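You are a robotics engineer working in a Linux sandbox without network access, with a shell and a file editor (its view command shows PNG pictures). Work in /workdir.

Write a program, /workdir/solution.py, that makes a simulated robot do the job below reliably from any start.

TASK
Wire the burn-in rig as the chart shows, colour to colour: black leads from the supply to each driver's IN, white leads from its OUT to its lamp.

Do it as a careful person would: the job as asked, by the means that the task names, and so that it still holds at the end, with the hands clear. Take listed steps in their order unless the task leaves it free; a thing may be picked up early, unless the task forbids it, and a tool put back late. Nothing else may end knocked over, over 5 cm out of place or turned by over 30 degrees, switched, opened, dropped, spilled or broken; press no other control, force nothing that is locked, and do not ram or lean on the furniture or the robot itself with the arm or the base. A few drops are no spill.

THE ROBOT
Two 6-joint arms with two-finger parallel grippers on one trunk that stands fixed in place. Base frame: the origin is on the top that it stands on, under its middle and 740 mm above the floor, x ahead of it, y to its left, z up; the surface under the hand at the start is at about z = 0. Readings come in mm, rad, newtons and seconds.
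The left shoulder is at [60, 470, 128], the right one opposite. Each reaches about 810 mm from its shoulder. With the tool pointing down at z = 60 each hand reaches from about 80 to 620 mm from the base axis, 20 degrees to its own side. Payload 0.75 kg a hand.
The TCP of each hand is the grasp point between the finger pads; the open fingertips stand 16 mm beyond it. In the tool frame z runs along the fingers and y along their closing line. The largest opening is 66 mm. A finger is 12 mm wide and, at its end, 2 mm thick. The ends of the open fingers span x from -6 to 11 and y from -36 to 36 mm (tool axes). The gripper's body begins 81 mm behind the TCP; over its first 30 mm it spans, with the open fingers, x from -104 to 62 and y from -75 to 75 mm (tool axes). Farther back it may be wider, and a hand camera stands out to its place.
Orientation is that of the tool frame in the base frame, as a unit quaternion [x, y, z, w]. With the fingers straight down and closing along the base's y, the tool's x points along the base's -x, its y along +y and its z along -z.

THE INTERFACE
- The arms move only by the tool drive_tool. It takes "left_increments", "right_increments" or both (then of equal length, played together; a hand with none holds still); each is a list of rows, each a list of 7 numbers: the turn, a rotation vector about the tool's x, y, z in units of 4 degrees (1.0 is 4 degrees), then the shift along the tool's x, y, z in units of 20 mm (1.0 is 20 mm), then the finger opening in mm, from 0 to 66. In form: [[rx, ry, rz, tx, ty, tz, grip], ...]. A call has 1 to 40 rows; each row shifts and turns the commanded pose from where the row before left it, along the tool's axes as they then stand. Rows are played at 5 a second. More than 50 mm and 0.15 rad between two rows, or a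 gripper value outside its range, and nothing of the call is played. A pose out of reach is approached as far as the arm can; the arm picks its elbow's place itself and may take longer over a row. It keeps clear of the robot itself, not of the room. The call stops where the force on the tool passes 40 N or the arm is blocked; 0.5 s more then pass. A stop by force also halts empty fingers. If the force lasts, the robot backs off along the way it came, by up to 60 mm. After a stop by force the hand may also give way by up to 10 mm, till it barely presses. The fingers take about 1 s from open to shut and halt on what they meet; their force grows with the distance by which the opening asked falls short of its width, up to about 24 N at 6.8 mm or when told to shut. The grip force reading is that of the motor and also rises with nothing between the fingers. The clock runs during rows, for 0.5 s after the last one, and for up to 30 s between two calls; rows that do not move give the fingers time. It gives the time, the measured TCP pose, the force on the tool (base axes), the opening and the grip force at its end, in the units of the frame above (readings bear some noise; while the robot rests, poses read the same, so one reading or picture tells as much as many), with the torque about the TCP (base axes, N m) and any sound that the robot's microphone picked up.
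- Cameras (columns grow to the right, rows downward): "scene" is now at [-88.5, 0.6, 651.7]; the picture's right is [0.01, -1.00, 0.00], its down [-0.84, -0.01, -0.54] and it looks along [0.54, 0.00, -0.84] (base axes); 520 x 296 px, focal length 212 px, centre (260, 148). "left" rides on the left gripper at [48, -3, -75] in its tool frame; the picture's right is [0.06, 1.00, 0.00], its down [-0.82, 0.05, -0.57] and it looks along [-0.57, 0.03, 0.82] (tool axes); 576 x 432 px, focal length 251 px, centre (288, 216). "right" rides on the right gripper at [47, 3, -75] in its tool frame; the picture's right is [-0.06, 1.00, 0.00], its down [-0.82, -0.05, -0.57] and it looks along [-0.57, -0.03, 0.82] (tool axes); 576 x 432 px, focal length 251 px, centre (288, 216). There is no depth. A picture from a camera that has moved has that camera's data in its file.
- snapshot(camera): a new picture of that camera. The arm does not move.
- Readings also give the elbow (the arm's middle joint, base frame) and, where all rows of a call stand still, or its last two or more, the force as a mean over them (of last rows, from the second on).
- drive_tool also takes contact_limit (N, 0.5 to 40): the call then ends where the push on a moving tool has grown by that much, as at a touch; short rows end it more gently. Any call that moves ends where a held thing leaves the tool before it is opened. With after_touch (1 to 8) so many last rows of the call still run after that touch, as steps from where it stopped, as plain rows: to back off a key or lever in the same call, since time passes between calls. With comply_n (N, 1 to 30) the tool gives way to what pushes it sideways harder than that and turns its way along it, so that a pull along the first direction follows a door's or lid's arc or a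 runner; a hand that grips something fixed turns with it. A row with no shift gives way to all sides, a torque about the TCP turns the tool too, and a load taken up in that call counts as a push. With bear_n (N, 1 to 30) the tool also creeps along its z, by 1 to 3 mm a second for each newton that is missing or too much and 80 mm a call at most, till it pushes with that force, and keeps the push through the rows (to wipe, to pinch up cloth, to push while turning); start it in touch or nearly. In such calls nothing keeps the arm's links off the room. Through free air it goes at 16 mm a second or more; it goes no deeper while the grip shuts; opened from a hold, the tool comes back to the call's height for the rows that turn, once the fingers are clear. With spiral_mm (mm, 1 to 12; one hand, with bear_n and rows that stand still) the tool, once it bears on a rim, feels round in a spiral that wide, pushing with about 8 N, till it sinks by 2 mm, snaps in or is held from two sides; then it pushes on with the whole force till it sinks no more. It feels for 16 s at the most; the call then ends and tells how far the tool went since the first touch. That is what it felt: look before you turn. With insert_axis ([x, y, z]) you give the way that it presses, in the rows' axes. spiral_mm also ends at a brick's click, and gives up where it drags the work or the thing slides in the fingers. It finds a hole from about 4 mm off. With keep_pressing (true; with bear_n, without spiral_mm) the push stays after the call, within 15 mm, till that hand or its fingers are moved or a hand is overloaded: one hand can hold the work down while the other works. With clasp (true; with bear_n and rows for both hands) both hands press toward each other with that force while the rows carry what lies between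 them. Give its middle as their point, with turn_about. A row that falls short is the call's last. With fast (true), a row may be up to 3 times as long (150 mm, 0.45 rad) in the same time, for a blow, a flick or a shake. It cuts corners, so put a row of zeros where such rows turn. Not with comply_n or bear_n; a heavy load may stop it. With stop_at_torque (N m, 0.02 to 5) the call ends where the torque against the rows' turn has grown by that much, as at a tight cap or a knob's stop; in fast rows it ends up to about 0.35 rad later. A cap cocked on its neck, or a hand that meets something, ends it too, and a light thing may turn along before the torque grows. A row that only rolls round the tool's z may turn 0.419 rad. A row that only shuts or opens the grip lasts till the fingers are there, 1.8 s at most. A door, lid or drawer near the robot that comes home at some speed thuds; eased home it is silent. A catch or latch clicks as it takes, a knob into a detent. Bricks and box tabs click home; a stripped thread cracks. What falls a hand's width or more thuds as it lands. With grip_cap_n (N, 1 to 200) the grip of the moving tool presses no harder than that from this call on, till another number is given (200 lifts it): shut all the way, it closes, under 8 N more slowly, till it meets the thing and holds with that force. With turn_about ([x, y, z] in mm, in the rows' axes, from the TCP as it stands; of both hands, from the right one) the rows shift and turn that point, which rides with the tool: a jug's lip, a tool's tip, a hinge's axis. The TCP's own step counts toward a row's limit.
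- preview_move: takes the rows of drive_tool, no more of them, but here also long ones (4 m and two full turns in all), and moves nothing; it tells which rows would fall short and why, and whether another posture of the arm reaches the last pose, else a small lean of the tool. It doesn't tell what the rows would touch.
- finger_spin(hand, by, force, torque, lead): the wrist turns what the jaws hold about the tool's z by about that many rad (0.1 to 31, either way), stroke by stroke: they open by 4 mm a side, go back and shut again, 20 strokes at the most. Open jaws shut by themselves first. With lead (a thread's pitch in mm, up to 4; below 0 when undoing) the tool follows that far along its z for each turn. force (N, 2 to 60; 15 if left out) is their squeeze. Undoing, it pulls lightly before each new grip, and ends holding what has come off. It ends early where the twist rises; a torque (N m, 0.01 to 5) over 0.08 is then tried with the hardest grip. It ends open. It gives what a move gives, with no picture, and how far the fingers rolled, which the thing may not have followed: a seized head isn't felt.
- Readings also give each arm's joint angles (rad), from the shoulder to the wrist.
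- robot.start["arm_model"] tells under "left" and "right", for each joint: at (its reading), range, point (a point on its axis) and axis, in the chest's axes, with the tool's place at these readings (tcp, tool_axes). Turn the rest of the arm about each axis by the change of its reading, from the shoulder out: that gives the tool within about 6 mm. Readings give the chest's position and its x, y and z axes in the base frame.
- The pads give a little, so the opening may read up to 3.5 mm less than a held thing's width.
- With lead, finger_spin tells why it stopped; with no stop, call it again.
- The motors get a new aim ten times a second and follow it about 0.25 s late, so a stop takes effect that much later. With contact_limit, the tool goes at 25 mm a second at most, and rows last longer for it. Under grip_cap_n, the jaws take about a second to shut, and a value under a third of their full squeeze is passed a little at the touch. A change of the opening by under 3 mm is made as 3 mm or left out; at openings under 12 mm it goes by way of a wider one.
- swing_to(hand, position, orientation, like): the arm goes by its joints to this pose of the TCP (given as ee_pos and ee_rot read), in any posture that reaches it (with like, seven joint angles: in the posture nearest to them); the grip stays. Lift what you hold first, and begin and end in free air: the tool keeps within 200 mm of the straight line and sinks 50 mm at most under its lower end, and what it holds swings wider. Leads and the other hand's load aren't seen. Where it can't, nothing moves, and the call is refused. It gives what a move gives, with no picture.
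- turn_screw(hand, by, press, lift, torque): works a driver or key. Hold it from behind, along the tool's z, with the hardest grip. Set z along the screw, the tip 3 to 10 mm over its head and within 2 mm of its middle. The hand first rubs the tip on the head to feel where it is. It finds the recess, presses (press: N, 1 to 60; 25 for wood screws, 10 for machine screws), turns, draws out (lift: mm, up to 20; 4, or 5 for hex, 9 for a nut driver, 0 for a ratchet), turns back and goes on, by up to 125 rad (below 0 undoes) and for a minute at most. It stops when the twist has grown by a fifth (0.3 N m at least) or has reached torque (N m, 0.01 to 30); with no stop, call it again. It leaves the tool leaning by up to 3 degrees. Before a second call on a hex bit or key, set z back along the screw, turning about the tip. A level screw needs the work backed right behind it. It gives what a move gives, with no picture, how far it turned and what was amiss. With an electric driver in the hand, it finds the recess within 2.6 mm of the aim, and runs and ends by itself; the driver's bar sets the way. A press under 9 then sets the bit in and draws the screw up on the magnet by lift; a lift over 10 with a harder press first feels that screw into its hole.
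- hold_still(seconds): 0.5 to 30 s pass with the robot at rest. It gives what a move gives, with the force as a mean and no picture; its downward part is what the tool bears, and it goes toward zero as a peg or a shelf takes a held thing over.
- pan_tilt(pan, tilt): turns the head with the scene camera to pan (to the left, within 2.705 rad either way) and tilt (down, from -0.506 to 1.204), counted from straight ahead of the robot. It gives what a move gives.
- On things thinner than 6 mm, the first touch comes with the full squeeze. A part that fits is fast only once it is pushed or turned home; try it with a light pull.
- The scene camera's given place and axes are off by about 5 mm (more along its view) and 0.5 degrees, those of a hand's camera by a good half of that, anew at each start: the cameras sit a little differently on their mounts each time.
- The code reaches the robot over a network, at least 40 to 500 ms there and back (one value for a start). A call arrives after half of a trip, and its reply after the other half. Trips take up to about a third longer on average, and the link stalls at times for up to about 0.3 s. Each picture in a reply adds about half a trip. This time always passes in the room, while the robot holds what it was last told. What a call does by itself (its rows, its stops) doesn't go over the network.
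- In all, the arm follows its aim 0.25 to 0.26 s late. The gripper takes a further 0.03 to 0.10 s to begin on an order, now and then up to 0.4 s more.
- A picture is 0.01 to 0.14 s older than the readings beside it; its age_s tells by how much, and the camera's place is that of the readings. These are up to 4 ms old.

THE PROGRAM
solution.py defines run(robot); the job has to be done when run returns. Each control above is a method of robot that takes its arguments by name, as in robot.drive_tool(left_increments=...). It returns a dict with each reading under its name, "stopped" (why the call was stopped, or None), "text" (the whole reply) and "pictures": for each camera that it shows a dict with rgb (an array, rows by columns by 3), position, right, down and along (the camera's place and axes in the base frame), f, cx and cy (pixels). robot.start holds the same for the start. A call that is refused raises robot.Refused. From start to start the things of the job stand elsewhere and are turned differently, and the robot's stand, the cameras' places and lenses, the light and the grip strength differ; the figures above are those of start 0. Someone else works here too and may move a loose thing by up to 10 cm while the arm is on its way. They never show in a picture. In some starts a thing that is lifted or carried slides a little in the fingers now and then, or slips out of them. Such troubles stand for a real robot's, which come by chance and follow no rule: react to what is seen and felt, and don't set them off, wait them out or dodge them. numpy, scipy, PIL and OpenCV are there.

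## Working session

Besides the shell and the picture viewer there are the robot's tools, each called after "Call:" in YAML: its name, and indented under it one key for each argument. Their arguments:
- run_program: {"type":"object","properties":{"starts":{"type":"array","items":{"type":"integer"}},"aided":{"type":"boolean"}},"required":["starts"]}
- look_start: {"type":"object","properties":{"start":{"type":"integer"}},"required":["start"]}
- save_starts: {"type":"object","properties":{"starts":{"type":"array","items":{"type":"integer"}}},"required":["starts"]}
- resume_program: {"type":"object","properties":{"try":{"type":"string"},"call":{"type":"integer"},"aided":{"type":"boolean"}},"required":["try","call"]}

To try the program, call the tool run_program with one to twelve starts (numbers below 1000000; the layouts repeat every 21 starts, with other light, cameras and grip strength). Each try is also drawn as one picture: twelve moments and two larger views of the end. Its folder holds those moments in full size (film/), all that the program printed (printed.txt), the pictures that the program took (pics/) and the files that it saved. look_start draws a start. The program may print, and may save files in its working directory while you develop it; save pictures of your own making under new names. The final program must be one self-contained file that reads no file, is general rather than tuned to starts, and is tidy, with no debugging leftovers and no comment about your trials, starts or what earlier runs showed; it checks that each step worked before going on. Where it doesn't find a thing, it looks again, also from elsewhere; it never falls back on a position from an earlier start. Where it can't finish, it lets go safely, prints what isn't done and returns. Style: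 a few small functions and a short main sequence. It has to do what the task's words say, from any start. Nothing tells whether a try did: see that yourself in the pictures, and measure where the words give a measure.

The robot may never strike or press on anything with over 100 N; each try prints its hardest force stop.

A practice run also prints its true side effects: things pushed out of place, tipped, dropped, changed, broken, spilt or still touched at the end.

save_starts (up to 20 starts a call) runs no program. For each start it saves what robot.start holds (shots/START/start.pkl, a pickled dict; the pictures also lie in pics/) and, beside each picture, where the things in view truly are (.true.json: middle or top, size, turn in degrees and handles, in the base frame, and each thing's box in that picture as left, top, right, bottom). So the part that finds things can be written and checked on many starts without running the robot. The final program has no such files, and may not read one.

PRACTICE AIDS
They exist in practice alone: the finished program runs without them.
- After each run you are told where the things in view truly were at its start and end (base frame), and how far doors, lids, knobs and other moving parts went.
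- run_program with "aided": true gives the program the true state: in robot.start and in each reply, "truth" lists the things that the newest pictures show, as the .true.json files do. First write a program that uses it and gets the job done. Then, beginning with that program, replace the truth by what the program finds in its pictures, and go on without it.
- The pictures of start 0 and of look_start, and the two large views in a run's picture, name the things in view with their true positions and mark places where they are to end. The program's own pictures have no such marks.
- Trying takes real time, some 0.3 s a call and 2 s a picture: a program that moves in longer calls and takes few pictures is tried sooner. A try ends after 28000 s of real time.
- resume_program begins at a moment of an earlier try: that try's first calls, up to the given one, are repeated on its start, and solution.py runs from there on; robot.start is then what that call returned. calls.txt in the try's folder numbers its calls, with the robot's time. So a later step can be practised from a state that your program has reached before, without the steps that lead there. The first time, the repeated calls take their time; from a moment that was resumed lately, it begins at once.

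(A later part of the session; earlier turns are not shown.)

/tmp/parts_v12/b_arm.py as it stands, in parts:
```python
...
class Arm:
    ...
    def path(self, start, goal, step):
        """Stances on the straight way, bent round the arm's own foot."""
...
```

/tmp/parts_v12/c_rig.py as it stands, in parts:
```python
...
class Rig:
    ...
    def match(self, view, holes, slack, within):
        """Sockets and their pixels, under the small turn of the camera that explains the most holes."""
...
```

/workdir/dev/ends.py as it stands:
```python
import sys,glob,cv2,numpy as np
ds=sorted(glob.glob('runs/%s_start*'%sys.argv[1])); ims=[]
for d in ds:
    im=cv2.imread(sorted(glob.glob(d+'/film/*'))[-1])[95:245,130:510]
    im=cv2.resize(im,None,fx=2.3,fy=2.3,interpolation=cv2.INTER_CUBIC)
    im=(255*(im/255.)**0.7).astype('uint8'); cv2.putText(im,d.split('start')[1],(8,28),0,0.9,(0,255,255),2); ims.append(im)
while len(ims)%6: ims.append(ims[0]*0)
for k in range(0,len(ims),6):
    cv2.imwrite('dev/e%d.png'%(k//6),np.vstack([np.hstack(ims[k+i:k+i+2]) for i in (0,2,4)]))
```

Call:
run_program:
  starts: [2112,2113,2114,2115,2116,2117,2118,2119,20,41,62,7717]

```text
start 2112: the program ran to its end; ended at 3099 s after 2140 calls; force stops 0; side effects: none; picture: runs/049_start2112/film.png
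truly, at the start (base frame, mm): black lead middle [400.0, 157.0, 3.0]; round plug middle [389.0, 313.0, 6.0], turned 4.0 degrees; round plug middle [412.0, 1.0, 6.0], turned -176.0 degrees; black lead middle [323.0, -89.0, 3.0]; round plug middle [274.0, 59.0, 6.0], turned 15.0 degrees; round plug middle [374.0, -237.0, 6.0], turned -163.0 degrees; black lead middle [400.0, 305.0, 3.0]; round plug middle [384.0, 461.0, 6.0], turned 5.0 degrees; round plug middle [412.0, 150.0, 6.0], turned -175.0 degrees; black lead middle [324.0, -209.0, 5.0]; round plug middle [356.0, -57.0, 6.0], turned -6.0 degrees; round plug middle [279.0, -358.0, 6.0], turned 168.0 degrees; white lead middle [183.0, 333.0, 3.0]; flat plug middle [200.0, 518.0, 6.0], turned -6.0 degrees; flat plug middle [163.0, 148.0, 6.0], turned 174.0 degrees; white lead middle [161.0, -113.0, 3.0]
truly, at the end (base frame, mm): black lead middle [349.0, 168.0, 28.0]; round plug middle [407.0, 257.0, 36.0], turned 91.0 degrees; round plug middle [407.0, 71.0, 36.0], turned 99.0 degrees; black lead middle [336.0, -65.0, 26.0]; round plug middle [407.0, -157.0, 36.0], turned -90.0 degrees; round plug middle [407.0, 29.0, 36.0], turned -90.0 degrees; black lead middle [325.0, 147.0, 23.0]; round plug middle [407.0, 167.0, 36.0], turned 169.0 degrees; round plug middle [407.0, 113.0, 36.0], turned 159.0 degrees; black lead middle [324.0, -46.0, 19.0]; round plug middle [407.0, -13.0, 36.0], turned -90.0 degrees; round plug middle [407.0, -67.0, 36.0], turned -90.0 degrees; white lead middle [315.0, 289.0, 18.0]; flat plug middle [407.0, 369.0, 36.0], turned -90.0 degrees; flat plug middle [407.0, 209.0, 36.0], turned -90.0 degrees; white lead middle [308.0, -234.0, 19.0]
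Looking again: a plug sits askew in the fingers
Looking again: the left hand holds 15.8 mm and not 14
Looking again: the left hand holds 15.7 mm and not 14
Looking again: the left hand holds 15.8 mm and not 14
Looking again: the plug does not go into the green driver's socket for the black lead
Looking again: the plug does not go into the green driver's socket for the black lead
All eight leads are plugged in.

start 2113: the program ran to its end; ended at 2341 s after 1547 calls; force stops 0; side effects: none; picture: runs/049_start2113/film.png
truly, at the start (base frame, mm): black lead middle [283.0, 294.0, 3.0]; round plug middle [271.0, 450.0, 6.0], turned 4.0 degrees; round plug middle [292.0, 138.0, 6.0], turned -176.0 degrees; black lead middle [247.0, -88.0, 3.0]; round plug middle [273.0, 66.0, 6.0], turned -10.0 degrees; round plug middle [218.0, -241.0, 6.0], turned 170.0 degrees; black lead middle [387.0, 167.0, 3.0]; round plug middle [362.0, 321.0, 6.0], turned 9.0 degrees; round plug middle [410.0, 12.0, 6.0], turned -171.0 degrees; black lead middle [326.0, -209.0, 3.0]; round plug middle [352.0, -55.0, 6.0], turned -10.0 degrees; round plug middle [298.0, -363.0, 6.0], turned 170.0 degrees; white lead middle [160.0, 242.0, 3.0]; flat plug middle [199.0, 424.0, 6.0], turned -13.0 degrees; flat plug middle [117.0, 61.0, 6.0], turned 167.0 degrees; white lead middle [122.0, -61.0, 4.0]
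truly, at the end (base frame, mm): black lead middle [337.0, 163.0, 27.0]; round plug middle [407.0, 71.0, 36.0], turned -90.0 degrees; black lead middle [323.0, -44.0, 23.0]; round plug middle [407.0, -13.0, 36.0], turned -90.0 degrees; round plug middle [407.0, -67.0, 36.0], turned -90.0 degrees; black lead middle [326.0, 133.0, 20.0]; black lead middle [338.0, -64.0, 23.0]; round plug middle [407.0, 29.0, 36.0], turned -90.0 degrees; white lead middle [314.0, 289.0, 21.0]; flat plug middle [407.0, 209.0, 36.0], turned -90.0 degrees; white lead middle [332.0, -231.0, 22.0]; flat plug middle [407.0, -353.0, 36.0], turned -90.0 degrees; white lead middle [314.0, 376.0, 18.0]; white lead middle [309.0, -234.0, 19.0]
All eight leads are plugged in.

start 2114: the program ran to its end; ended at 3061 s after 1878 calls; force stops 0; side effects: none; picture: runs/049_start2114/film.png
truly, at the start (base frame, mm): black lead middle [386.0, 151.0, 3.0]; round plug middle [383.0, 307.0, 6.0], turned 1.0 degrees; round plug middle [387.0, -5.0, 6.0], turned -179.0 degrees; black lead middle [361.0, -237.0, 3.0]; round plug middle [359.0, -81.0, 6.0], turned 0.0 degrees; round plug middle [361.0, -394.0, 7.0], turned -178.0 degrees; black lead middle [329.0, 210.0, 3.0]; round plug middle [283.0, 359.0, 6.0], turned 16.0 degrees; round plug middle [372.0, 59.0, 6.0], turned -164.0 degrees; black lead middle [368.0, -304.0, 3.0]; round plug middle [409.0, -154.0, 6.0], turned -15.0 degrees; round plug middle [325.0, -454.0, 6.0], turned 165.0 degrees; white lead middle [149.0, 69.0, 3.0]; flat plug middle [192.0, 249.0, 6.0], turned -12.0 degrees; flat plug middle [104.0, -111.0, 6.0], turned 172.0 degrees; white lead middle [237.0, -162.0, 3.0]
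truly, at the end (base frame, mm): black lead middle [337.0, 64.0, 26.0]; round plug middle [407.0, 157.0, 36.0], turned -90.0 degrees; round plug middle [407.0, -29.0, 36.0], turned -91.0 degrees; black lead middle [323.0, -146.0, 19.0]; round plug middle [407.0, -113.0, 36.0], turned -90.0 degrees; round plug middle [407.0, -167.0, 36.0], turned -89.0 degrees; black lead middle [324.0, 46.0, 19.0]; round plug middle [407.0, 67.0, 36.0], turned -90.0 degrees; round plug middle [407.0, 13.0, 36.0], turned -90.0 degrees; black lead middle [337.0, -164.0, 26.0]; round plug middle [407.0, -71.0, 36.0], turned -89.0 degrees; round plug middle [407.0, -257.0, 36.0], turned -90.0 degrees; white lead middle [314.0, 276.0, 18.0]; flat plug middle [407.0, 353.0, 36.0], turned -90.0 degrees; flat plug middle [407.0, 199.0, 36.0], turned -90.0 degrees; white lead middle [308.0, -334.0, 18.0]
All eight leads are plugged in.

start 2115: the program ran to its end; ended at 2175 s after 1538 calls; force stops 0; side effects: none; picture: runs/049_start2115/film.png
truly, at the start (base frame, mm): black lead middle [290.0, 240.0, 3.0]; round plug middle [292.0, 397.0, 6.0], turned -1.0 degrees; round plug middle [285.0, 84.0, 6.0], turned 179.0 degrees; black lead middle [329.0, -77.0, 3.0]; round plug middle [368.0, 75.0, 6.0], turned -15.0 degrees; round plug middle [289.0, -227.0, 6.0], turned 165.0 degrees; black lead middle [399.0, 318.0, 3.0]; round plug middle [409.0, 474.0, 6.0], turned -4.0 degrees; round plug middle [386.0, 162.0, 6.0], turned 176.0 degrees; black lead middle [370.0, -200.0, 3.0]; round plug middle [384.0, -45.0, 6.0], turned -6.0 degrees; round plug middle [353.0, -355.0, 6.0], turned 174.0 degrees; white lead middle [163.0, 146.0, 3.0]; flat plug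 middle [189.0, 328.0, 6.0], turned -22.0 degrees; flat plug middle [173.0, -39.0, 6.0], turned -171.0 degrees; white lead middle [129.0, -120.0, 3.0]
truly, at the end (base frame, mm): black lead middle [323.0, 146.0, 20.0]; black lead middle [337.0, -64.0, 26.0]; round plug middle [407.0, 29.0, 36.0], turned -90.0 degrees; round plug middle [407.0, -157.0, 36.0], turned -90.0 degrees; black lead middle [338.0, 165.0, 22.0]; round plug middle [407.0, 71.0, 36.0], turned -91.0 degrees; black lead middle [324.0, -49.0, 20.0]; round plug middle [407.0, -13.0, 36.0], turned -90.0 degrees; round plug middle [407.0, -67.0, 36.0], turned -90.0 degrees; white lead middle [313.0, 375.0, 18.0]; white lead middle [330.0, -232.0, 27.0]; flat plug middle [407.0, -110.0, 36.0], turned -90.0 degrees; flat plug middle [407.0, -353.0, 36.0], turned -90.0 degrees; white lead middle [315.0, 289.0, 17.0]; flat plug middle [406.0, 209.0, 36.0], turned -90.0 degrees; white lead middle [309.0, -235.0, 18.0]
All eight leads are plugged in.

start 2116: the program ran to its end; ended at 2652 s after 1846 calls; force stops 0; side effects: none; picture: runs/049_start2116/film.png
truly, at the start (base frame, mm): black lead middle [336.0, 196.0, 4.0]; round plug middle [285.0, 343.0, 6.0], turned 11.0 degrees; round plug middle [400.0, 54.0, 6.0], turned -157.0 degrees; black lead middle [371.0, -181.0, 3.0]; round plug middle [386.0, -25.0, 6.0], turned -5.0 degrees; round plug middle [366.0, -336.0, 8.0], turned -172.0 degrees; black lead middle [360.0, 169.0, 3.0]; round plug middle [367.0, 319.0, 6.0], turned 15.0 degrees; round plug middle [341.0, 18.0, 6.0], turned -172.0 degrees; black lead middle [338.0, -294.0, 3.0]; round plug middle [365.0, -141.0, 6.0], turned -13.0 degrees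; round plug middle [336.0, -450.0, 7.0], turned -174.0 degrees; white lead middle [146.0, 198.0, 3.0]; flat plug middle [188.0, 375.0, 6.0], turned -2.0 degrees; flat plug middle [106.0, 21.0, 6.0], turned -175.0 degrees; white lead middle [258.0, -217.0, 3.0]
truly, at the end (base frame, mm): black lead middle [336.0, 64.0, 27.0]; round plug middle [407.0, -29.0, 36.0], turned -89.0 degrees; black lead middle [340.0, -165.0, 18.0]; round plug middle [407.0, -71.0, 36.0], turned -90.0 degrees; black lead middle [324.0, 48.0, 20.0]; round plug middle [407.0, 67.0, 36.0], turned -91.0 degrees; round plug middle [407.0, 13.0, 36.0], turned -90.0 degrees; black lead middle [333.0, -123.0, 27.0]; round plug middle [407.0, -113.0, 35.0], turned -90.0 degrees; white lead middle [314.0, 276.0, 18.0]; flat plug middle [406.0, 199.0, 36.0], turned -90.0 degrees; white lead middle [314.0, 189.0, 19.0]; white lead middle [330.0, -332.0, 27.0]; flat plug middle [407.0, -453.0, 36.0], turned -90.0 degrees; white lead middle [309.0, -334.0, 18.0]; flat plug middle [407.0, -299.0, 36.0], turned -90.0 degrees
All eight leads are plugged in.

start 2117: the program ran to its end; ended at 2911 s after 1705 calls; force stops 0; side effects: none; picture: runs/049_start2117/film.png
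truly, at the start (base frame, mm): black lead middle [280.0, 137.0, 3.0]; round plug middle [266.0, 293.0, 6.0], turned 5.0 degrees; round plug middle [293.0, -18.0, 6.0], turned -175.0 degrees; black lead middle [326.0, -335.0, 3.0]; round plug middle [369.0, -185.0, 6.0], turned -16.0 degrees; round plug middle [281.0, -485.0, 6.0], turned 164.0 degrees; black lead middle [391.0, 126.0, 3.0]; round plug middle [383.0, 282.0, 6.0], turned 3.0 degrees; round plug middle [397.0, -31.0, 6.0], turned -178.0 degrees; black lead middle [389.0, -278.0, 3.0]; round plug middle [410.0, -124.0, 6.0], turned -8.0 degrees; round plug middle [365.0, -433.0, 6.0], turned 172.0 degrees; white lead middle [141.0, 120.0, 3.0]; flat plug middle [164.0, 304.0, 6.0], turned -8.0 degrees; flat plug middle [114.0, -65.0, 6.0], turned 172.0 degrees; white lead middle [219.0, -369.0, 3.0]
truly, at the end (base frame, mm): black lead middle [323.0, 45.0, 20.0]; round plug middle [407.0, 67.0, 36.0], turned -90.0 degrees; round plug middle [407.0, 13.0, 36.0], turned -90.0 degrees; black lead middle [322.0, -144.0, 23.0]; round plug middle [407.0, -113.0, 36.0], turned -90.0 degrees; round plug middle [407.0, -167.0, 36.0], turned -89.0 degrees; black lead middle [337.0, 65.0, 27.0]; round plug middle [407.0, 157.0, 36.0], turned -90.0 degrees; round plug middle [407.0, -29.0, 36.0], turned -91.0 degrees; black lead middle [338.0, -165.0, 24.0]; round plug middle [407.0, -71.0, 36.0], turned -90.0 degrees; round plug middle [407.0, -257.0, 36.0], turned -90.0 degrees; white lead middle [314.0, 189.0, 21.0]; flat plug middle [407.0, 269.0, 36.0], turned -90.0 degrees; flat plug middle [407.0, 109.0, 36.0], turned -90.0 degrees; white lead middle [330.0, -332.0, 26.0]
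Looking again: the left hand holds 0.0 mm and not 14
All eight leads are plugged in.

start 2118: the program ran to its end; ended at 2456 s after 1544 calls; force stops 0; side effects: none; picture: runs/049_start2118/film.png
truly, at the start (base frame, mm): black lead middle [334.0, 228.0, 3.0]; round plug middle [290.0, 377.0, 6.0], turned 7.0 degrees; round plug middle [377.0, 79.0, 6.0], turned -169.0 degrees; black lead middle [365.0, -235.0, 4.0]; round plug middle [364.0, -81.0, 6.0], turned -8.0 degrees; round plug middle [346.0, -387.0, 6.0], turned 162.0 degrees; black lead middle [306.0, 197.0, 4.0]; round plug middle [338.0, 349.0, 6.0], turned -19.0 degrees; round plug middle [290.0, 42.0, 6.0], turned 175.0 degrees; black lead middle [361.0, -151.0, 3.0]; round plug middle [401.0, -2.0, 6.0], turned -5.0 degrees; round plug middle [326.0, -301.0, 6.0], turned -180.0 degrees; white lead middle [187.0, 317.0, 3.0]; flat plug middle [185.0, 503.0, 6.0], turned 0.0 degrees; flat plug middle [185.0, 131.0, 6.0], turned 180.0 degrees; white lead middle [215.0, -254.0, 3.0]
truly, at the end (base frame, mm): black lead middle [324.0, 146.0, 19.0]; round plug middle [407.0, 167.0, 36.0], turned -90.0 degrees; round plug middle [407.0, 113.0, 36.0], turned -90.0 degrees; black lead middle [323.0, -47.0, 24.0]; round plug middle [407.0, -13.0, 36.0], turned -90.0 degrees; round plug middle [407.0, -67.0, 36.0], turned -90.0 degrees; black lead middle [336.0, 165.0, 26.0]; round plug middle [407.0, 71.0, 36.0], turned -91.0 degrees; round plug middle [407.0, 257.0, 36.0], turned -90.0 degrees; black lead middle [336.0, -65.0, 25.0]; round plug middle [407.0, 29.0, 36.0], turned -88.0 degrees; round plug middle [407.0, -157.0, 36.0], turned -33.0 degrees; white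 lead middle [314.0, 286.0, 19.0]; flat plug middle [406.0, 368.0, 36.0], turned -87.0 degrees; flat plug middle [407.0, 209.0, 36.0], turned -90.0 degrees; white lead middle [331.0, -230.0, 24.0]
All eight leads are plugged in.

start 2119: the program ran to its end; ended at 2763 s after 1802 calls; force stops 0; side effects: none; picture: runs/049_start2119/film.png
truly, at the start (base frame, mm): black lead middle [378.0, 224.0, 4.0]; round plug middle [383.0, 380.0, 8.0], turned -2.0 degrees; round plug middle [371.0, 68.0, 6.0], turned 179.0 degrees; black lead middle [281.0, -78.0, 3.0]; round plug middle [284.0, 78.0, 6.0], turned -2.0 degrees; round plug middle [275.0, -234.0, 6.0], turned 178.0 degrees; black lead middle [345.0, 302.0, 3.0]; round plug middle [363.0, 457.0, 6.0], turned -10.0 degrees; round plug middle [327.0, 147.0, 6.0], turned 174.0 degrees; black lead middle [314.0, -184.0, 3.0]; round plug middle [297.0, -29.0, 6.0], turned 6.0 degrees; round plug middle [327.0, -340.0, 6.0], turned -174.0 degrees; white lead middle [172.0, 308.0, 3.0]; flat plug middle [203.0, 492.0, 6.0], turned -10.0 degrees; flat plug middle [138.0, 125.0, 6.0], turned 170.0 degrees; white lead middle [221.0, -253.0, 3.0]
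truly, at the end (base frame, mm): black lead middle [333.0, 133.0, 18.0]; black lead middle [337.0, -64.0, 26.0]; round plug middle [407.0, 29.0, 36.0], turned -90.0 degrees; black lead middle [337.0, 164.0, 25.0]; round plug middle [407.0, 71.0, 36.0], turned -91.0 degrees; black lead middle [324.0, -47.0, 19.0]; round plug middle [407.0, -13.0, 36.0], turned -90.0 degrees; round plug middle [407.0, -67.0, 36.0], turned -89.0 degrees; white lead middle [313.0, 376.0, 18.0]; white lead middle [308.0, -235.0, 19.0]; white lead middle [315.0, 288.0, 18.0]; white lead middle [331.0, -231.0, 23.0]; flat plug middle [407.0, -353.0, 36.0], turned -90.0 degrees
Looking again: a plug is no longer where it was
Looking again: the right hand holds 0.0 mm and not 14
All eight leads are plugged in.

start 20: the program ran to its end; ended at 2136 s after 1435 calls; force stops 0; side effects: none; picture: runs/049_start20/film.png
truly, at the start (base frame, mm): black lead middle [322.0, 325.0, 3.0]; round plug middle [378.0, 471.0, 6.0], turned -21.0 degrees; round plug middle [264.0, 180.0, 6.0], turned 159.0 degrees; black lead middle [211.0, -96.0, 3.0]; round plug middle [148.0, 47.0, 6.0], turned 24.0 degrees; round plug middle [273.0, -240.0, 6.0], turned -156.0 degrees; black lead middle [393.0, 243.0, 3.0]; round plug middle [399.0, 399.0, 6.0], turned -3.0 degrees; round plug middle [384.0, 87.0, 6.0], turned 177.0 degrees; black lead middle [342.0, -201.0, 4.0]; round plug middle [371.0, -51.0, 6.0], turned -1.0 degrees; round plug middle [293.0, -349.0, 6.0], turned 169.0 degrees; white lead middle [187.0, 294.0, 3.0]; flat plug middle [179.0, 480.0, 6.0], turned 2.0 degrees; flat plug middle [191.0, 108.0, 6.0], turned -178.0 degrees; white lead middle [324.0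, -158.0, 3.0]
truly, at the end (base frame, mm): black lead middle [323.0, 148.0, 22.0]; round plug middle [407.0, 167.0, 36.0], turned -90.0 degrees; black lead middle [322.0, -36.0, 24.0]; round plug middle [407.0, -13.0, 36.0], turned -90.0 degrees; round plug middle [407.0, -67.0, 36.0], turned -90.0 degrees; black lead middle [338.0, 165.0, 23.0]; round plug middle [407.0, 257.0, 36.0], turned -90.0 degrees; round plug middle [407.0, 71.0, 36.0], turned -90.0 degrees; black lead middle [338.0, -64.0, 25.0]; round plug middle [407.0, 29.0, 36.0], turned -90.0 degrees; round plug middle [407.0, -157.0, 36.0], turned -90.0 degrees; white lead middle [313.0, 376.0, 20.0]; flat plug middle [406.0, 453.0, 36.0], turned -89.0 degrees; flat plug middle [407.0, 299.0, 36.0], turned -90.0 degrees; white lead middle [309.0, -235.0, 19.0]; flat plug middle [407.0, -199.0, 36.0], turned -90.0 degrees
All eight leads are plugged in.

start 41: the program ran to its end; ended at 2088 s after 1332 calls; force stops 0; side effects: none; picture: runs/049_start41/film.png
truly, at the start (base frame, mm): black lead middle [322.0, 325.0, 3.0]; round plug middle [378.0, 471.0, 6.0], turned -21.0 degrees; round plug middle [264.0, 180.0, 6.0], turned 159.0 degrees; black lead middle [211.0, -96.0, 3.0]; round plug middle [148.0, 47.0, 6.0], turned 24.0 degrees; round plug middle [273.0, -240.0, 6.0], turned -156.0 degrees; black lead middle [393.0, 243.0, 3.0]; round plug middle [399.0, 399.0, 6.0], turned -3.0 degrees; round plug middle [384.0, 87.0, 6.0], turned 177.0 degrees; black lead middle [342.0, -201.0, 4.0]; round plug middle [371.0, -51.0, 6.0], turned -1.0 degrees; round plug middle [293.0, -349.0, 6.0], turned 169.0 degrees; white lead middle [187.0, 294.0, 3.0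]; flat plug middle [179.0, 480.0, 6.0], turned 2.0 degrees; flat plug middle [191.0, 108.0, 6.0], turned -178.0 degrees; white lead middle [324.0, -158.0, 3.0]
truly, at the end (base frame, mm): black lead middle [323.0, 147.0, 20.0]; round plug middle [407.0, 167.0, 36.0], turned -90.0 degrees; black lead middle [323.0, -36.0, 19.0]; round plug middle [407.0, -13.0, 36.0], turned -90.0 degrees; round plug middle [407.0, -67.0, 36.0], turned -90.0 degrees; black lead middle [338.0, 165.0, 22.0]; round plug middle [407.0, 71.0, 36.0], turned -90.0 degrees; black lead middle [337.0, -64.0, 26.0]; round plug middle [407.0, 29.0, 36.0], turned -90.0 degrees; white lead middle [314.0, 376.0, 18.0]; white lead middle [309.0, -234.0, 18.0]; white lead middle [315.0, 289.0, 17.0]; flat plug middle [407.0, 209.0, 36.0], turned -90.0 degrees; white lead middle [330.0, -232.0, 26.0]; flat plug middle [407.0, -109.0, 36.0], turned -90.0 degrees; flat plug middle [407.0, -353.0, 36.0], turned -90.0 degrees
All eight leads are plugged in.

start 62: the program ran to its end; ended at 1954 s after 1361 calls; force stops 0; side effects: none; picture: runs/049_start62/film.png
truly, at the start (base frame, mm): black lead middle [322.0, 325.0, 3.0]; round plug middle [378.0, 471.0, 6.0], turned -21.0 degrees; round plug middle [264.0, 180.0, 6.0], turned 159.0 degrees; black lead middle [211.0, -96.0, 3.0]; round plug middle [148.0, 47.0, 6.0], turned 24.0 degrees; round plug middle [273.0, -240.0, 6.0], turned -156.0 degrees; black lead middle [393.0, 243.0, 3.0]; round plug middle [398.0, 399.0, 6.0], turned -3.0 degrees; round plug middle [384.0, 87.0, 6.0], turned 177.0 degrees; black lead middle [342.0, -201.0, 4.0]; round plug middle [371.0, -50.0, 6.0], turned -1.0 degrees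; round plug middle [293.0, -349.0, 6.0], turned 169.0 degrees; white lead middle [187.0, 294.0, 3.0]; flat plug middle [179.0, 480.0, 6.0], turned 2.0 degrees; flat plug middle [191.0, 108.0, 6.0], turned -178.0 degrees; white lead middle [324.0, -158.0, 3.0]
truly, at the end (base frame, mm): black lead middle [323.0, 147.0, 21.0]; round plug middle [407.0, 167.0, 36.0], turned -90.0 degrees; black lead middle [337.0, -64.0, 26.0]; round plug middle [407.0, 29.0, 36.0], turned -90.0 degrees; round plug middle [407.0, -157.0, 35.0], turned -90.0 degrees; black lead middle [338.0, 165.0, 24.0]; round plug middle [407.0, 257.0, 36.0], turned -90.0 degrees; round plug middle [407.0, 71.0, 36.0], turned -90.0 degrees; black lead middle [324.0, -46.0, 20.0]; round plug middle [407.0, -13.0, 36.0], turned -90.0 degrees; round plug middle [407.0, -67.0, 36.0], turned -89.0 degrees; white lead middle [314.0, 376.0, 19.0]; flat plug middle [406.0, 453.0, 37.0], turned -90.0 degrees; flat plug middle [407.0, 299.0, 35.0], turned -90.0 degrees; white lead middle [331.0, -230.0, 22.0]; flat plug middle [407.0, -109.0, 36.0], turned -90.0 degrees
All eight leads are plugged in.

start 7717: the program ran to its end; ended at 2601 s after 1485 calls; force stops 0; side effects: none; picture: runs/049_start7717/film.png
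truly, at the start (base frame, mm): black lead middle [280.0, 234.0, 3.0]; round plug middle [268.0, 390.0, 6.0], turned 4.0 degrees; round plug middle [289.0, 78.0, 6.0], turned -176.0 degrees; black lead middle [248.0, -141.0, 4.0]; round plug middle [284.0, 10.0, 6.0], turned -6.0 degrees; round plug middle [213.0, -291.0, 6.0], turned 180.0 degrees; black lead middle [353.0, 246.0, 3.0]; round plug middle [336.0, 402.0, 6.0], turned 6.0 degrees; round plug middle [366.0, 91.0, 6.0], turned -174.0 degrees; black lead middle [306.0, -162.0, 3.0]; round plug middle [322.0, -7.0, 6.0], turned -7.0 degrees; round plug middle [287.0, -317.0, 6.0], turned 173.0 degrees; white lead middle [325.0, 369.0, 3.0]; flat plug middle [268.0, 546.0, 6.0], turned 17.0 degrees; flat plug middle [379.0, 191.0, 6.0], turned -163.0 degrees; white lead middle [129.0, -65.0, 3.0]
truly, at the end (base frame, mm): black lead middle [338.0, 164.0, 23.0]; round plug middle [406.0, 257.0, 36.0], turned -90.0 degrees; round plug middle [407.0, 71.0, 36.0], turned -90.0 degrees; black lead middle [323.0, -45.0, 23.0]; round plug middle [407.0, -13.0, 36.0], turned -90.0 degrees; round plug middle [407.0, -67.0, 36.0], turned -90.0 degrees; black lead middle [323.0, 142.0, 21.0]; round plug middle [407.0, 167.0, 36.0], turned -90.0 degrees; round plug middle [407.0, 113.0, 36.0], turned -90.0 degrees; black lead middle [337.0, -64.0, 24.0]; round plug middle [407.0, 29.0, 36.0], turned -89.0 degrees; round plug middle [406.0, -157.0, 36.0], turned -90.0 degrees; white lead middle [314.0, 289.0, 18.0]; flat plug middle [406.0, 369.0, 36.0], turned -90.0 degrees; flat plug middle [406.0, 209.0, 36.0], turned -90.0 degrees; white lead middle [308.0, -236.0, 18.0]
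Looking again: the plug does not go into the red driver's socket for the black lead
All eight leads are plugged in.
```

```bash
cd /workdir && python3 dev/ends.py 049; ls dev/e?.png
```

```text
dev/e0.png
dev/e1.png
```

View /workdir/dev/e0.png

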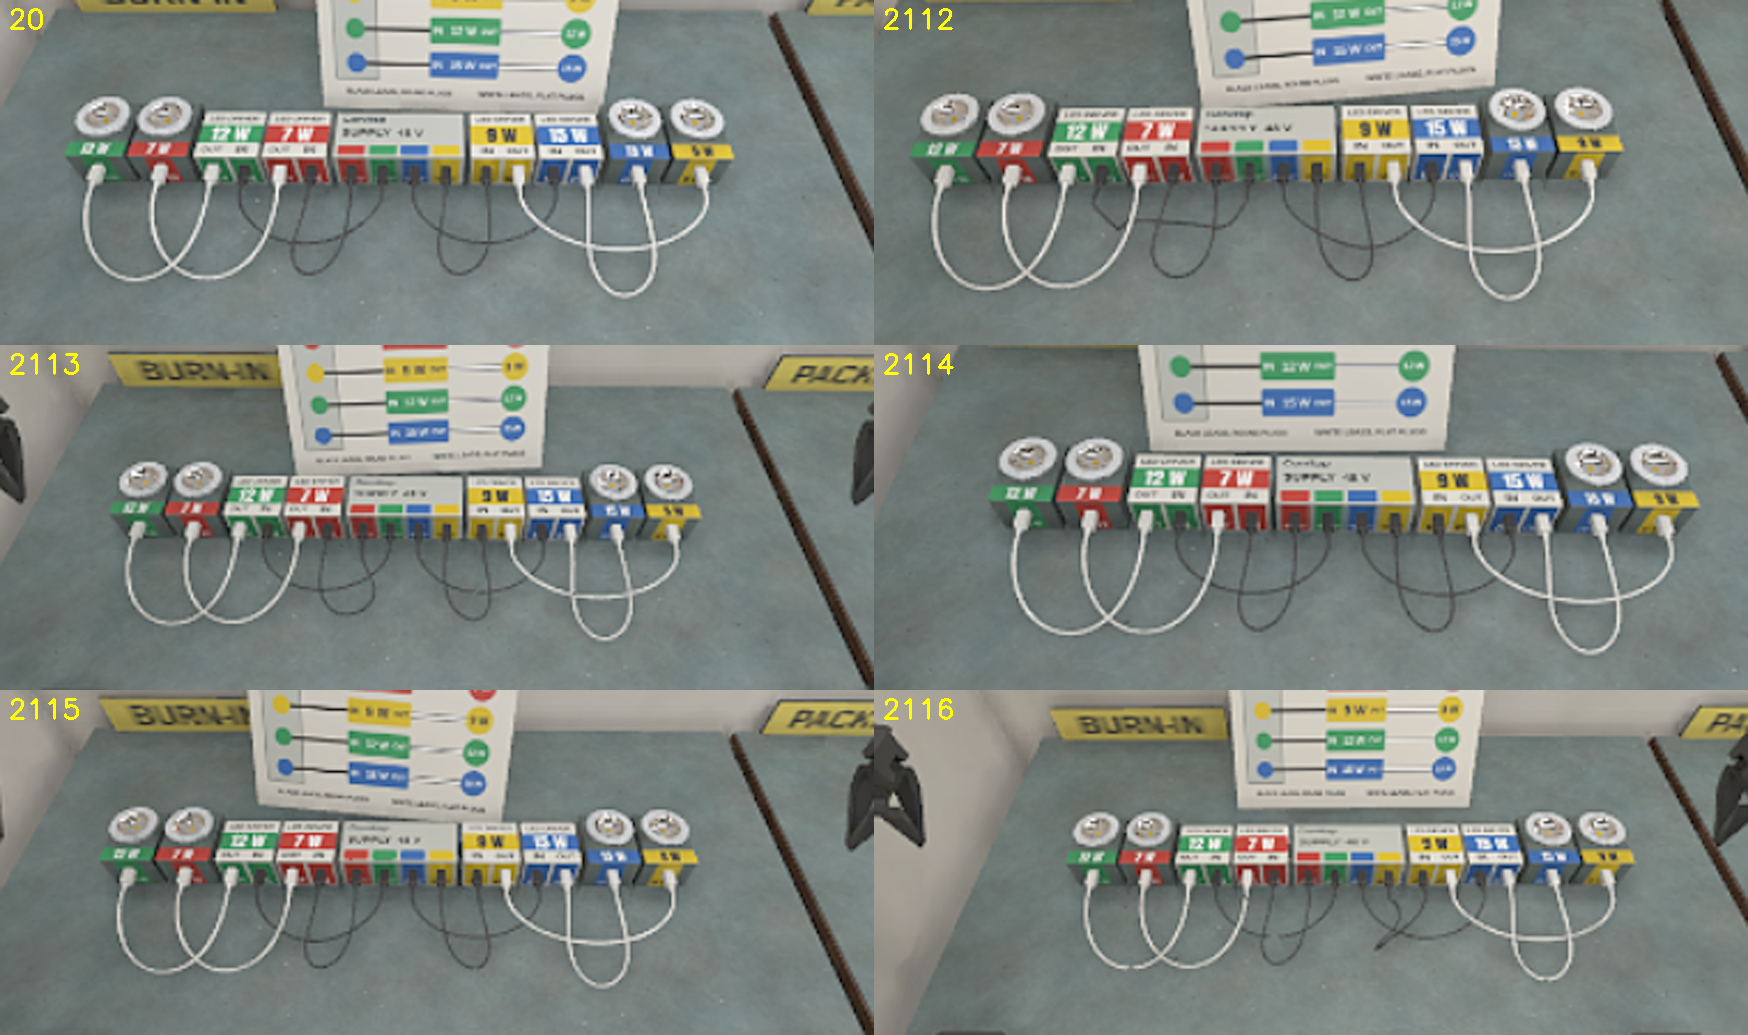

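View /workdir/dev/e1.png

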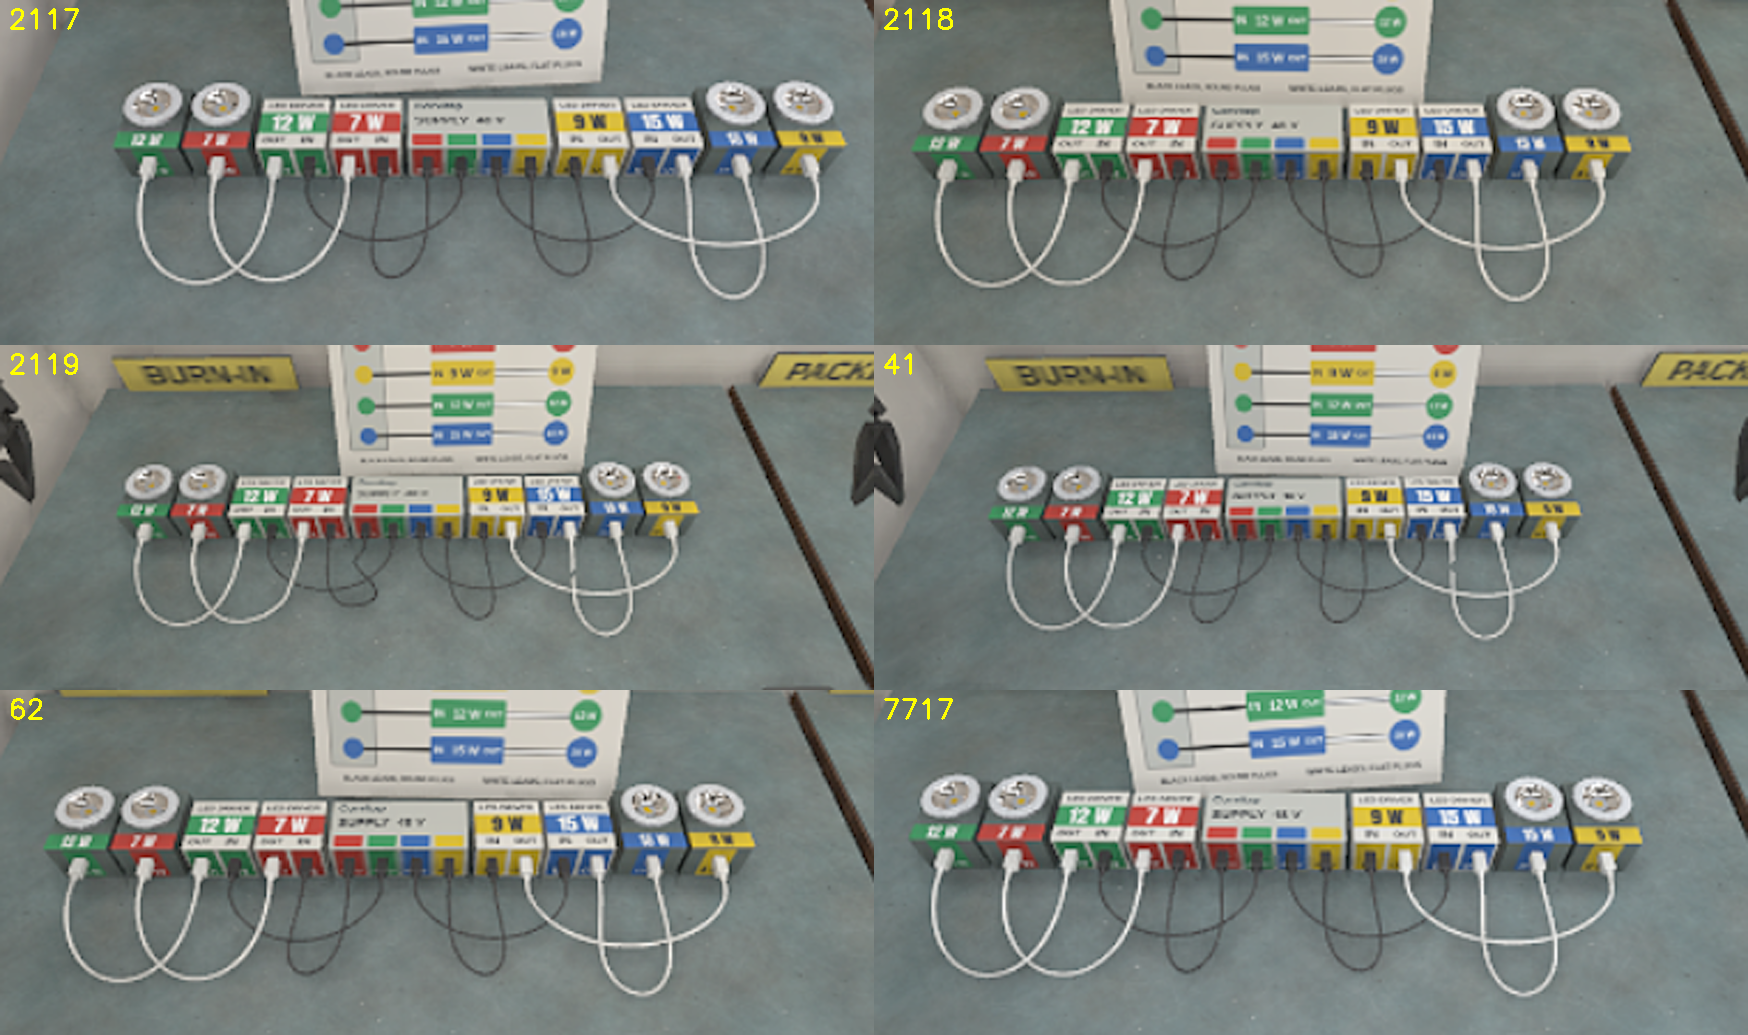

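```bash
cd /workdir && cat > dev/x6.py <<'E'
import re,glob,sys
for d in sorted(glob.glob('runs/048_*')+glob.glob('runs/049_*')):
    L=[l.split() for l in open(d+'/calls.txt') if re.match(r'\s*\d+ ',l)]
    s=''.join({'drive_tool':'d','snapshot':'S','preview_move':'.','swing_to':'|','pan_tilt':'p'}[l[3]] for l in L)
    n=0; out=[]
    for part in s.split('|'):
        n+=len(part)+1; q=part.replace('dS','o').replace('.','')
        if q and q!='d' and not q.startswith('pS') and not q.startswith('ooooooodooooooodo'): out.append((n,q[:40]))
        if len(sys.argv)>1 and sys.argv[1] in d: print('   ',n,L[min(n,len(L))-1][1],q)
    print(d,out)
E
python3 dev/x6.py 2117; python3 dev/x6.py 2119 | grep '^   '
```

```text
runs/048_start2100 [(1707, 'ooooooooodoooooood')]
runs/048_start2101 [(1539, 'ooooooooodoooooood')]
runs/048_start2102 [(1479, 'ooooooodoooooooood')]
runs/048_start2103 [(1373, 'ooooooooodoooooood')]
runs/048_start2104 [(1460, 'oooooooodooooooood')]
runs/048_start2105 [(1348, 'ooooooooodoooooood')]
runs/048_start2106 [(1779, 'ooooooodoooooooood')]
runs/048_start2107 [(1689, 'ooooooodoooooooood')]
runs/048_start2108 [(1423, 'ooooooooodoooooood')]
runs/048_start2109 [(1507, 'ooooooooodoooooood')]
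runs/048_start2110 [(1375, 'ooooooooodoooooood')]
runs/048_start2111 [(1669, 'ooooooodoooooooood')]
runs/049_start20 [(1436, 'ooooooooodoooooood')]
runs/049_start2112 [(2141, 'ooooooooodoooooood')]
runs/049_start2113 [(1548, 'ooooooooodoooooood')]
runs/049_start2114 [(1879, 'ooooooodoooooooood')]
runs/049_start2115 [(1539, 'ooooooooodoooooood')]
runs/049_start2116 [(1847, 'ooooooodoooooooood')]
    2 4.4 d
    4 7.4 d
    5 8.4 
    6 9.4 
    91 165.4 pSooooooooodooooooooodooooooodooooooododdddddddd
    137 249.7 ooooooodooooooododddddddddd
    199 354.8 ooooooodooooooodoododdddddddddddddddd
    244 435.6 ooooooodooooooododdddddddd
    291 520.1 ooooooodooooooododddddddddddd
    339 604.9 ooooooodooooooododddddddddddd
    387 690.2 ooooooodooooooododddddddddddd
    457 808.8 ooooooodooooooododdddddddddddoddoddddddddddddddddd
    523 921.9 ooooooodooooooododdddddodddddodddddddddddddddd
    569 1003.1 ooooooodooooooododddddddddd
    614 1084.3 ooooooodooooooododdddddddd
    664 1173.0 ooooooodooooooododddddddddddddd
    726 1280.5 ooooooodooooooododdddddodddodddddddddddddd
    793 1392.3 ooooooodooooooododddddddodddodddddddddddddddddd
    863 1511.5 ooooooodooooooododdddddddoddddoddddddddddddddddddd
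    931 1629.2 ooooooodooooooododddddddddododdddddddddddddddddd
    976 1708.1 ooooooodooooooododdddddddd
    1043 1821.7 ooooooodooooooododddddddoddoddddddddddddddddddd
    1107 1928.5 ooooooodooooooododddddddoddddodddddddddddddd
    1167 2030.6 ooooooodooooooododddddddoddodddddddddddd
    1236 2146.6 ooooooodooooooododddddddoddoddddddddddddddddddddd
    1300 2252.1 ooooooodooooooododdddddddoddoddddddddddddddd
    1366 2361.9 ooooooodooooooododdddddddododddddddddddddddddd
    1430 2467.2 ooooooodooooooododdddddddoddddoddddddddddddd
    1499 2580.7 ooooooodooooooododddddddddododddddddddddddddddddd
    1544 2656.6 ooooooodooooooododdddddddd
    1603 2753.0 ooooooodooooooododdddddoddodddddddddddd
    1671 2864.1 ooooooodooooooododdddddodddodddddddddddddddddddd
    1706 2911.0 ooooooodoooooooood
runs/049_start2117 [(1706, 'ooooooodoooooooood')]
runs/049_start2118 [(1545, 'ooooooooodoooooood')]
runs/049_start2119 [(1803, 'ooooooooodoooooood')]
runs/049_start41 [(1333, 'ooooooooodoooooood')]
runs/049_start62 [(1362, 'ooooooooodoooooood')]
runs/049_start7717 [(1486, 'ooooooooodoooooood')]
    2 3.5 d
    4 6.9 d
    5 7.7 
    6 8.6 
    93 153.7 pSooooooooodooooooooodooooooodooooooododdddddddddd
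    141 233.6 ooooooodooooooododddddddddddd
    195 323.7 ooooooodooooooodoododdddddddd
    241 398.5 ooooooodooooooododddddddddd
    287 474.9 ooooooodooooooododddddddddd
    339 556.7 ooooooodooooooododddddddddddddddd
    387 637.5 ooooooodooooooododddddddddddd
    468 756.6 ooooooodooooooodoododddddddddddodddoddddddddddddddddddd
    546 870.5 ooooooodooooooodoododdddddodddddoddddddddddddddddddd
    591 938.5 ooooooodooooooodoodod
    665 1053.8 ooooooodooooooodoododdddddoddddodddddddddddddddd
    722 1137.9 ooooooodooooooodoododdddddddddddd
    808 1264.5 ooooooodooooooodoododdddddddddoddddddddodddddddddddddddddddd
    867 1349.8 ooooooodooooooodoododddddddddddddd
    921 1434.2 ooooooodooooooodoododdddddddd
    996 1549.8 ooooooodooooooodoododddddddddodddoddddddddddddddd
    1076 1671.4 ooooooodooooooodoododddddddodddddodddddddddddddddddddd
    1148 1777.8 ooooooodooooooodoododdddddoddodddddddddddddddd
    1226 1892.8 ooooooodooooooodoododdddddoddddddddodddddddddddddddd
    1294 1995.8 ooooooodooooooodoododdddddododdddddddddddd
    1358 2097.2 ooooooodooooooododdddddododddddddddddddddddd
    1420 2192.4 ooooooodooooooododdddddodddodddddddddddddd
    1482 2287.1 ooooooodooooooododdddddododddddddddddddddd
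    1541 2378.1 ooooooodooooooododdddddododdddddddddddd
    1603 2472.0 ooooooodooooooododdddddddododddddddddddddd
    1650 2543.0 ooooooodooooooododdddddddd
    1708 2631.2 ooooooodooooooododdddddododddddddddddd
    1768 2722.1 ooooooodooooooododdddddododddddddddddddd
    1803 2763.0 ooooooooodoooooood
```

```bash
cd /workdir && python3 - <<'E'
import glob,cv2,numpy as np,os
fs=sorted([f for f in glob.glob('runs/049_start2112/pics/*.png')],key=lambda f:int(os.path.basename(f).split('_')[0]))[-16:]
print(fs)
ims=[(255*(cv2.imread(f)[110:330,120:456]/255.)**0.75).astype('uint8') for f in fs]
cv2.imwrite('dev/m0.png',np.vstack([np.hstack(ims[i:i+4]) for i in range(0,16,4)]))
E
```

```text
['runs/049_start2112/pics/2186_left.png', 'runs/049_start2112/pics/2188_left.png', 'runs/049_start2112/pics/2190_left.png', 'runs/049_start2112/pics/2192_left.png', 'runs/049_start2112/pics/2194_left.png', 'runs/049_start2112/pics/2196_left.png', 'runs/049_start2112/pics/2198_left.png', 'runs/049_start2112/pics/2200_left.png', 'runs/049_start2112/pics/2202_left.png', 'runs/049_start2112/pics/2205_right.png', 'runs/049_start2112/pics/2207_right.png', 'runs/049_start2112/pics/2209_right.png', 'runs/049_start2112/pics/2211_right.png', 'runs/049_start2112/pics/2213_right.png', 'runs/049_start2112/pics/2215_right.png', 'runs/049_start2112/pics/2217_right.png']
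```

View /workdir/dev/m0.png

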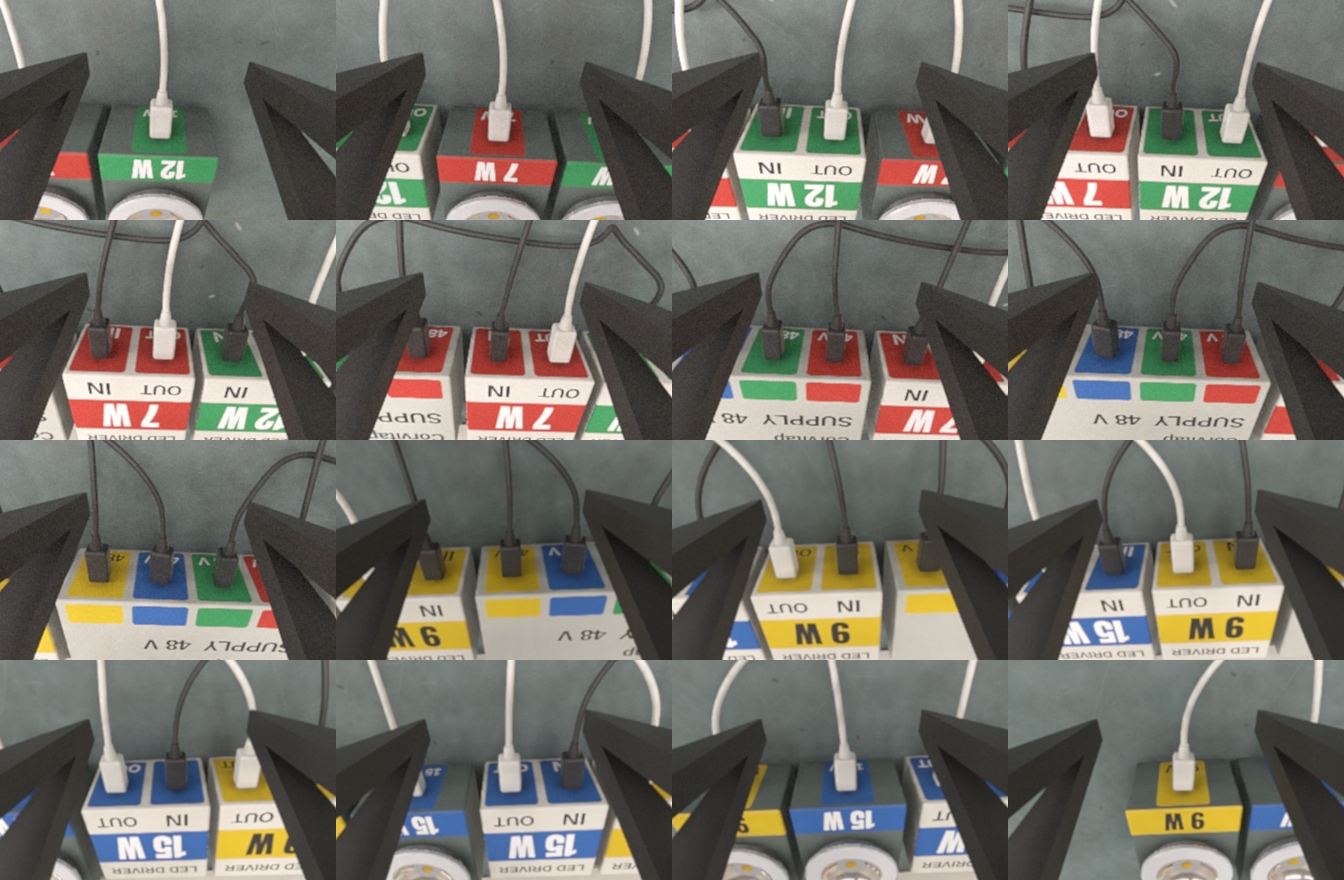

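```bash
cd /workdir && md5sum solution.py runs/048_start2100/solution.py runs/049_start20/solution.py && grep -c "" solution.py && grep -n "print(\|open(\|truth\|/workdir\|TODO" solution.py; cat runs/04[89]_*/printed.txt | cut -c1-90 | sort | uniq -c
```

```text
5a52e4aca95284ba48cca52bdbbb0f9c  solution.py
5a52e4aca95284ba48cca52bdbbb0f9c  runs/048_start2100/solution.py
5a52e4aca95284ba48cca52bdbbb0f9c  runs/049_start20/solution.py
1286
1262:            print(f"Looking again: {trouble}")
1283:        print(f"Stopping: {trouble}")
1286:    print("Not done: no plug is in " + ", ".join(missing) if missing else "All eight leads are plugged in.")
     24 All eight leads are plugged in.
      1 Looking again: a plug is no longer where it was
      1 Looking again: a plug sits askew in the fingers
      1 Looking again: the left arm did not get there: stopped in row 3 (left hand): the force on 
      1 Looking again: the left hand holds 0.0 mm and not 14
      1 Looking again: the left hand holds 15.7 mm and not 14
      2 Looking again: the left hand holds 15.8 mm and not 14
      2 Looking again: the plug does not go into the green driver's socket for the black lead
      1 Looking again: the plug does not go into the red driver's socket for the black lead
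      1 Looking again: the right hand holds 0.0 mm and not 14
```

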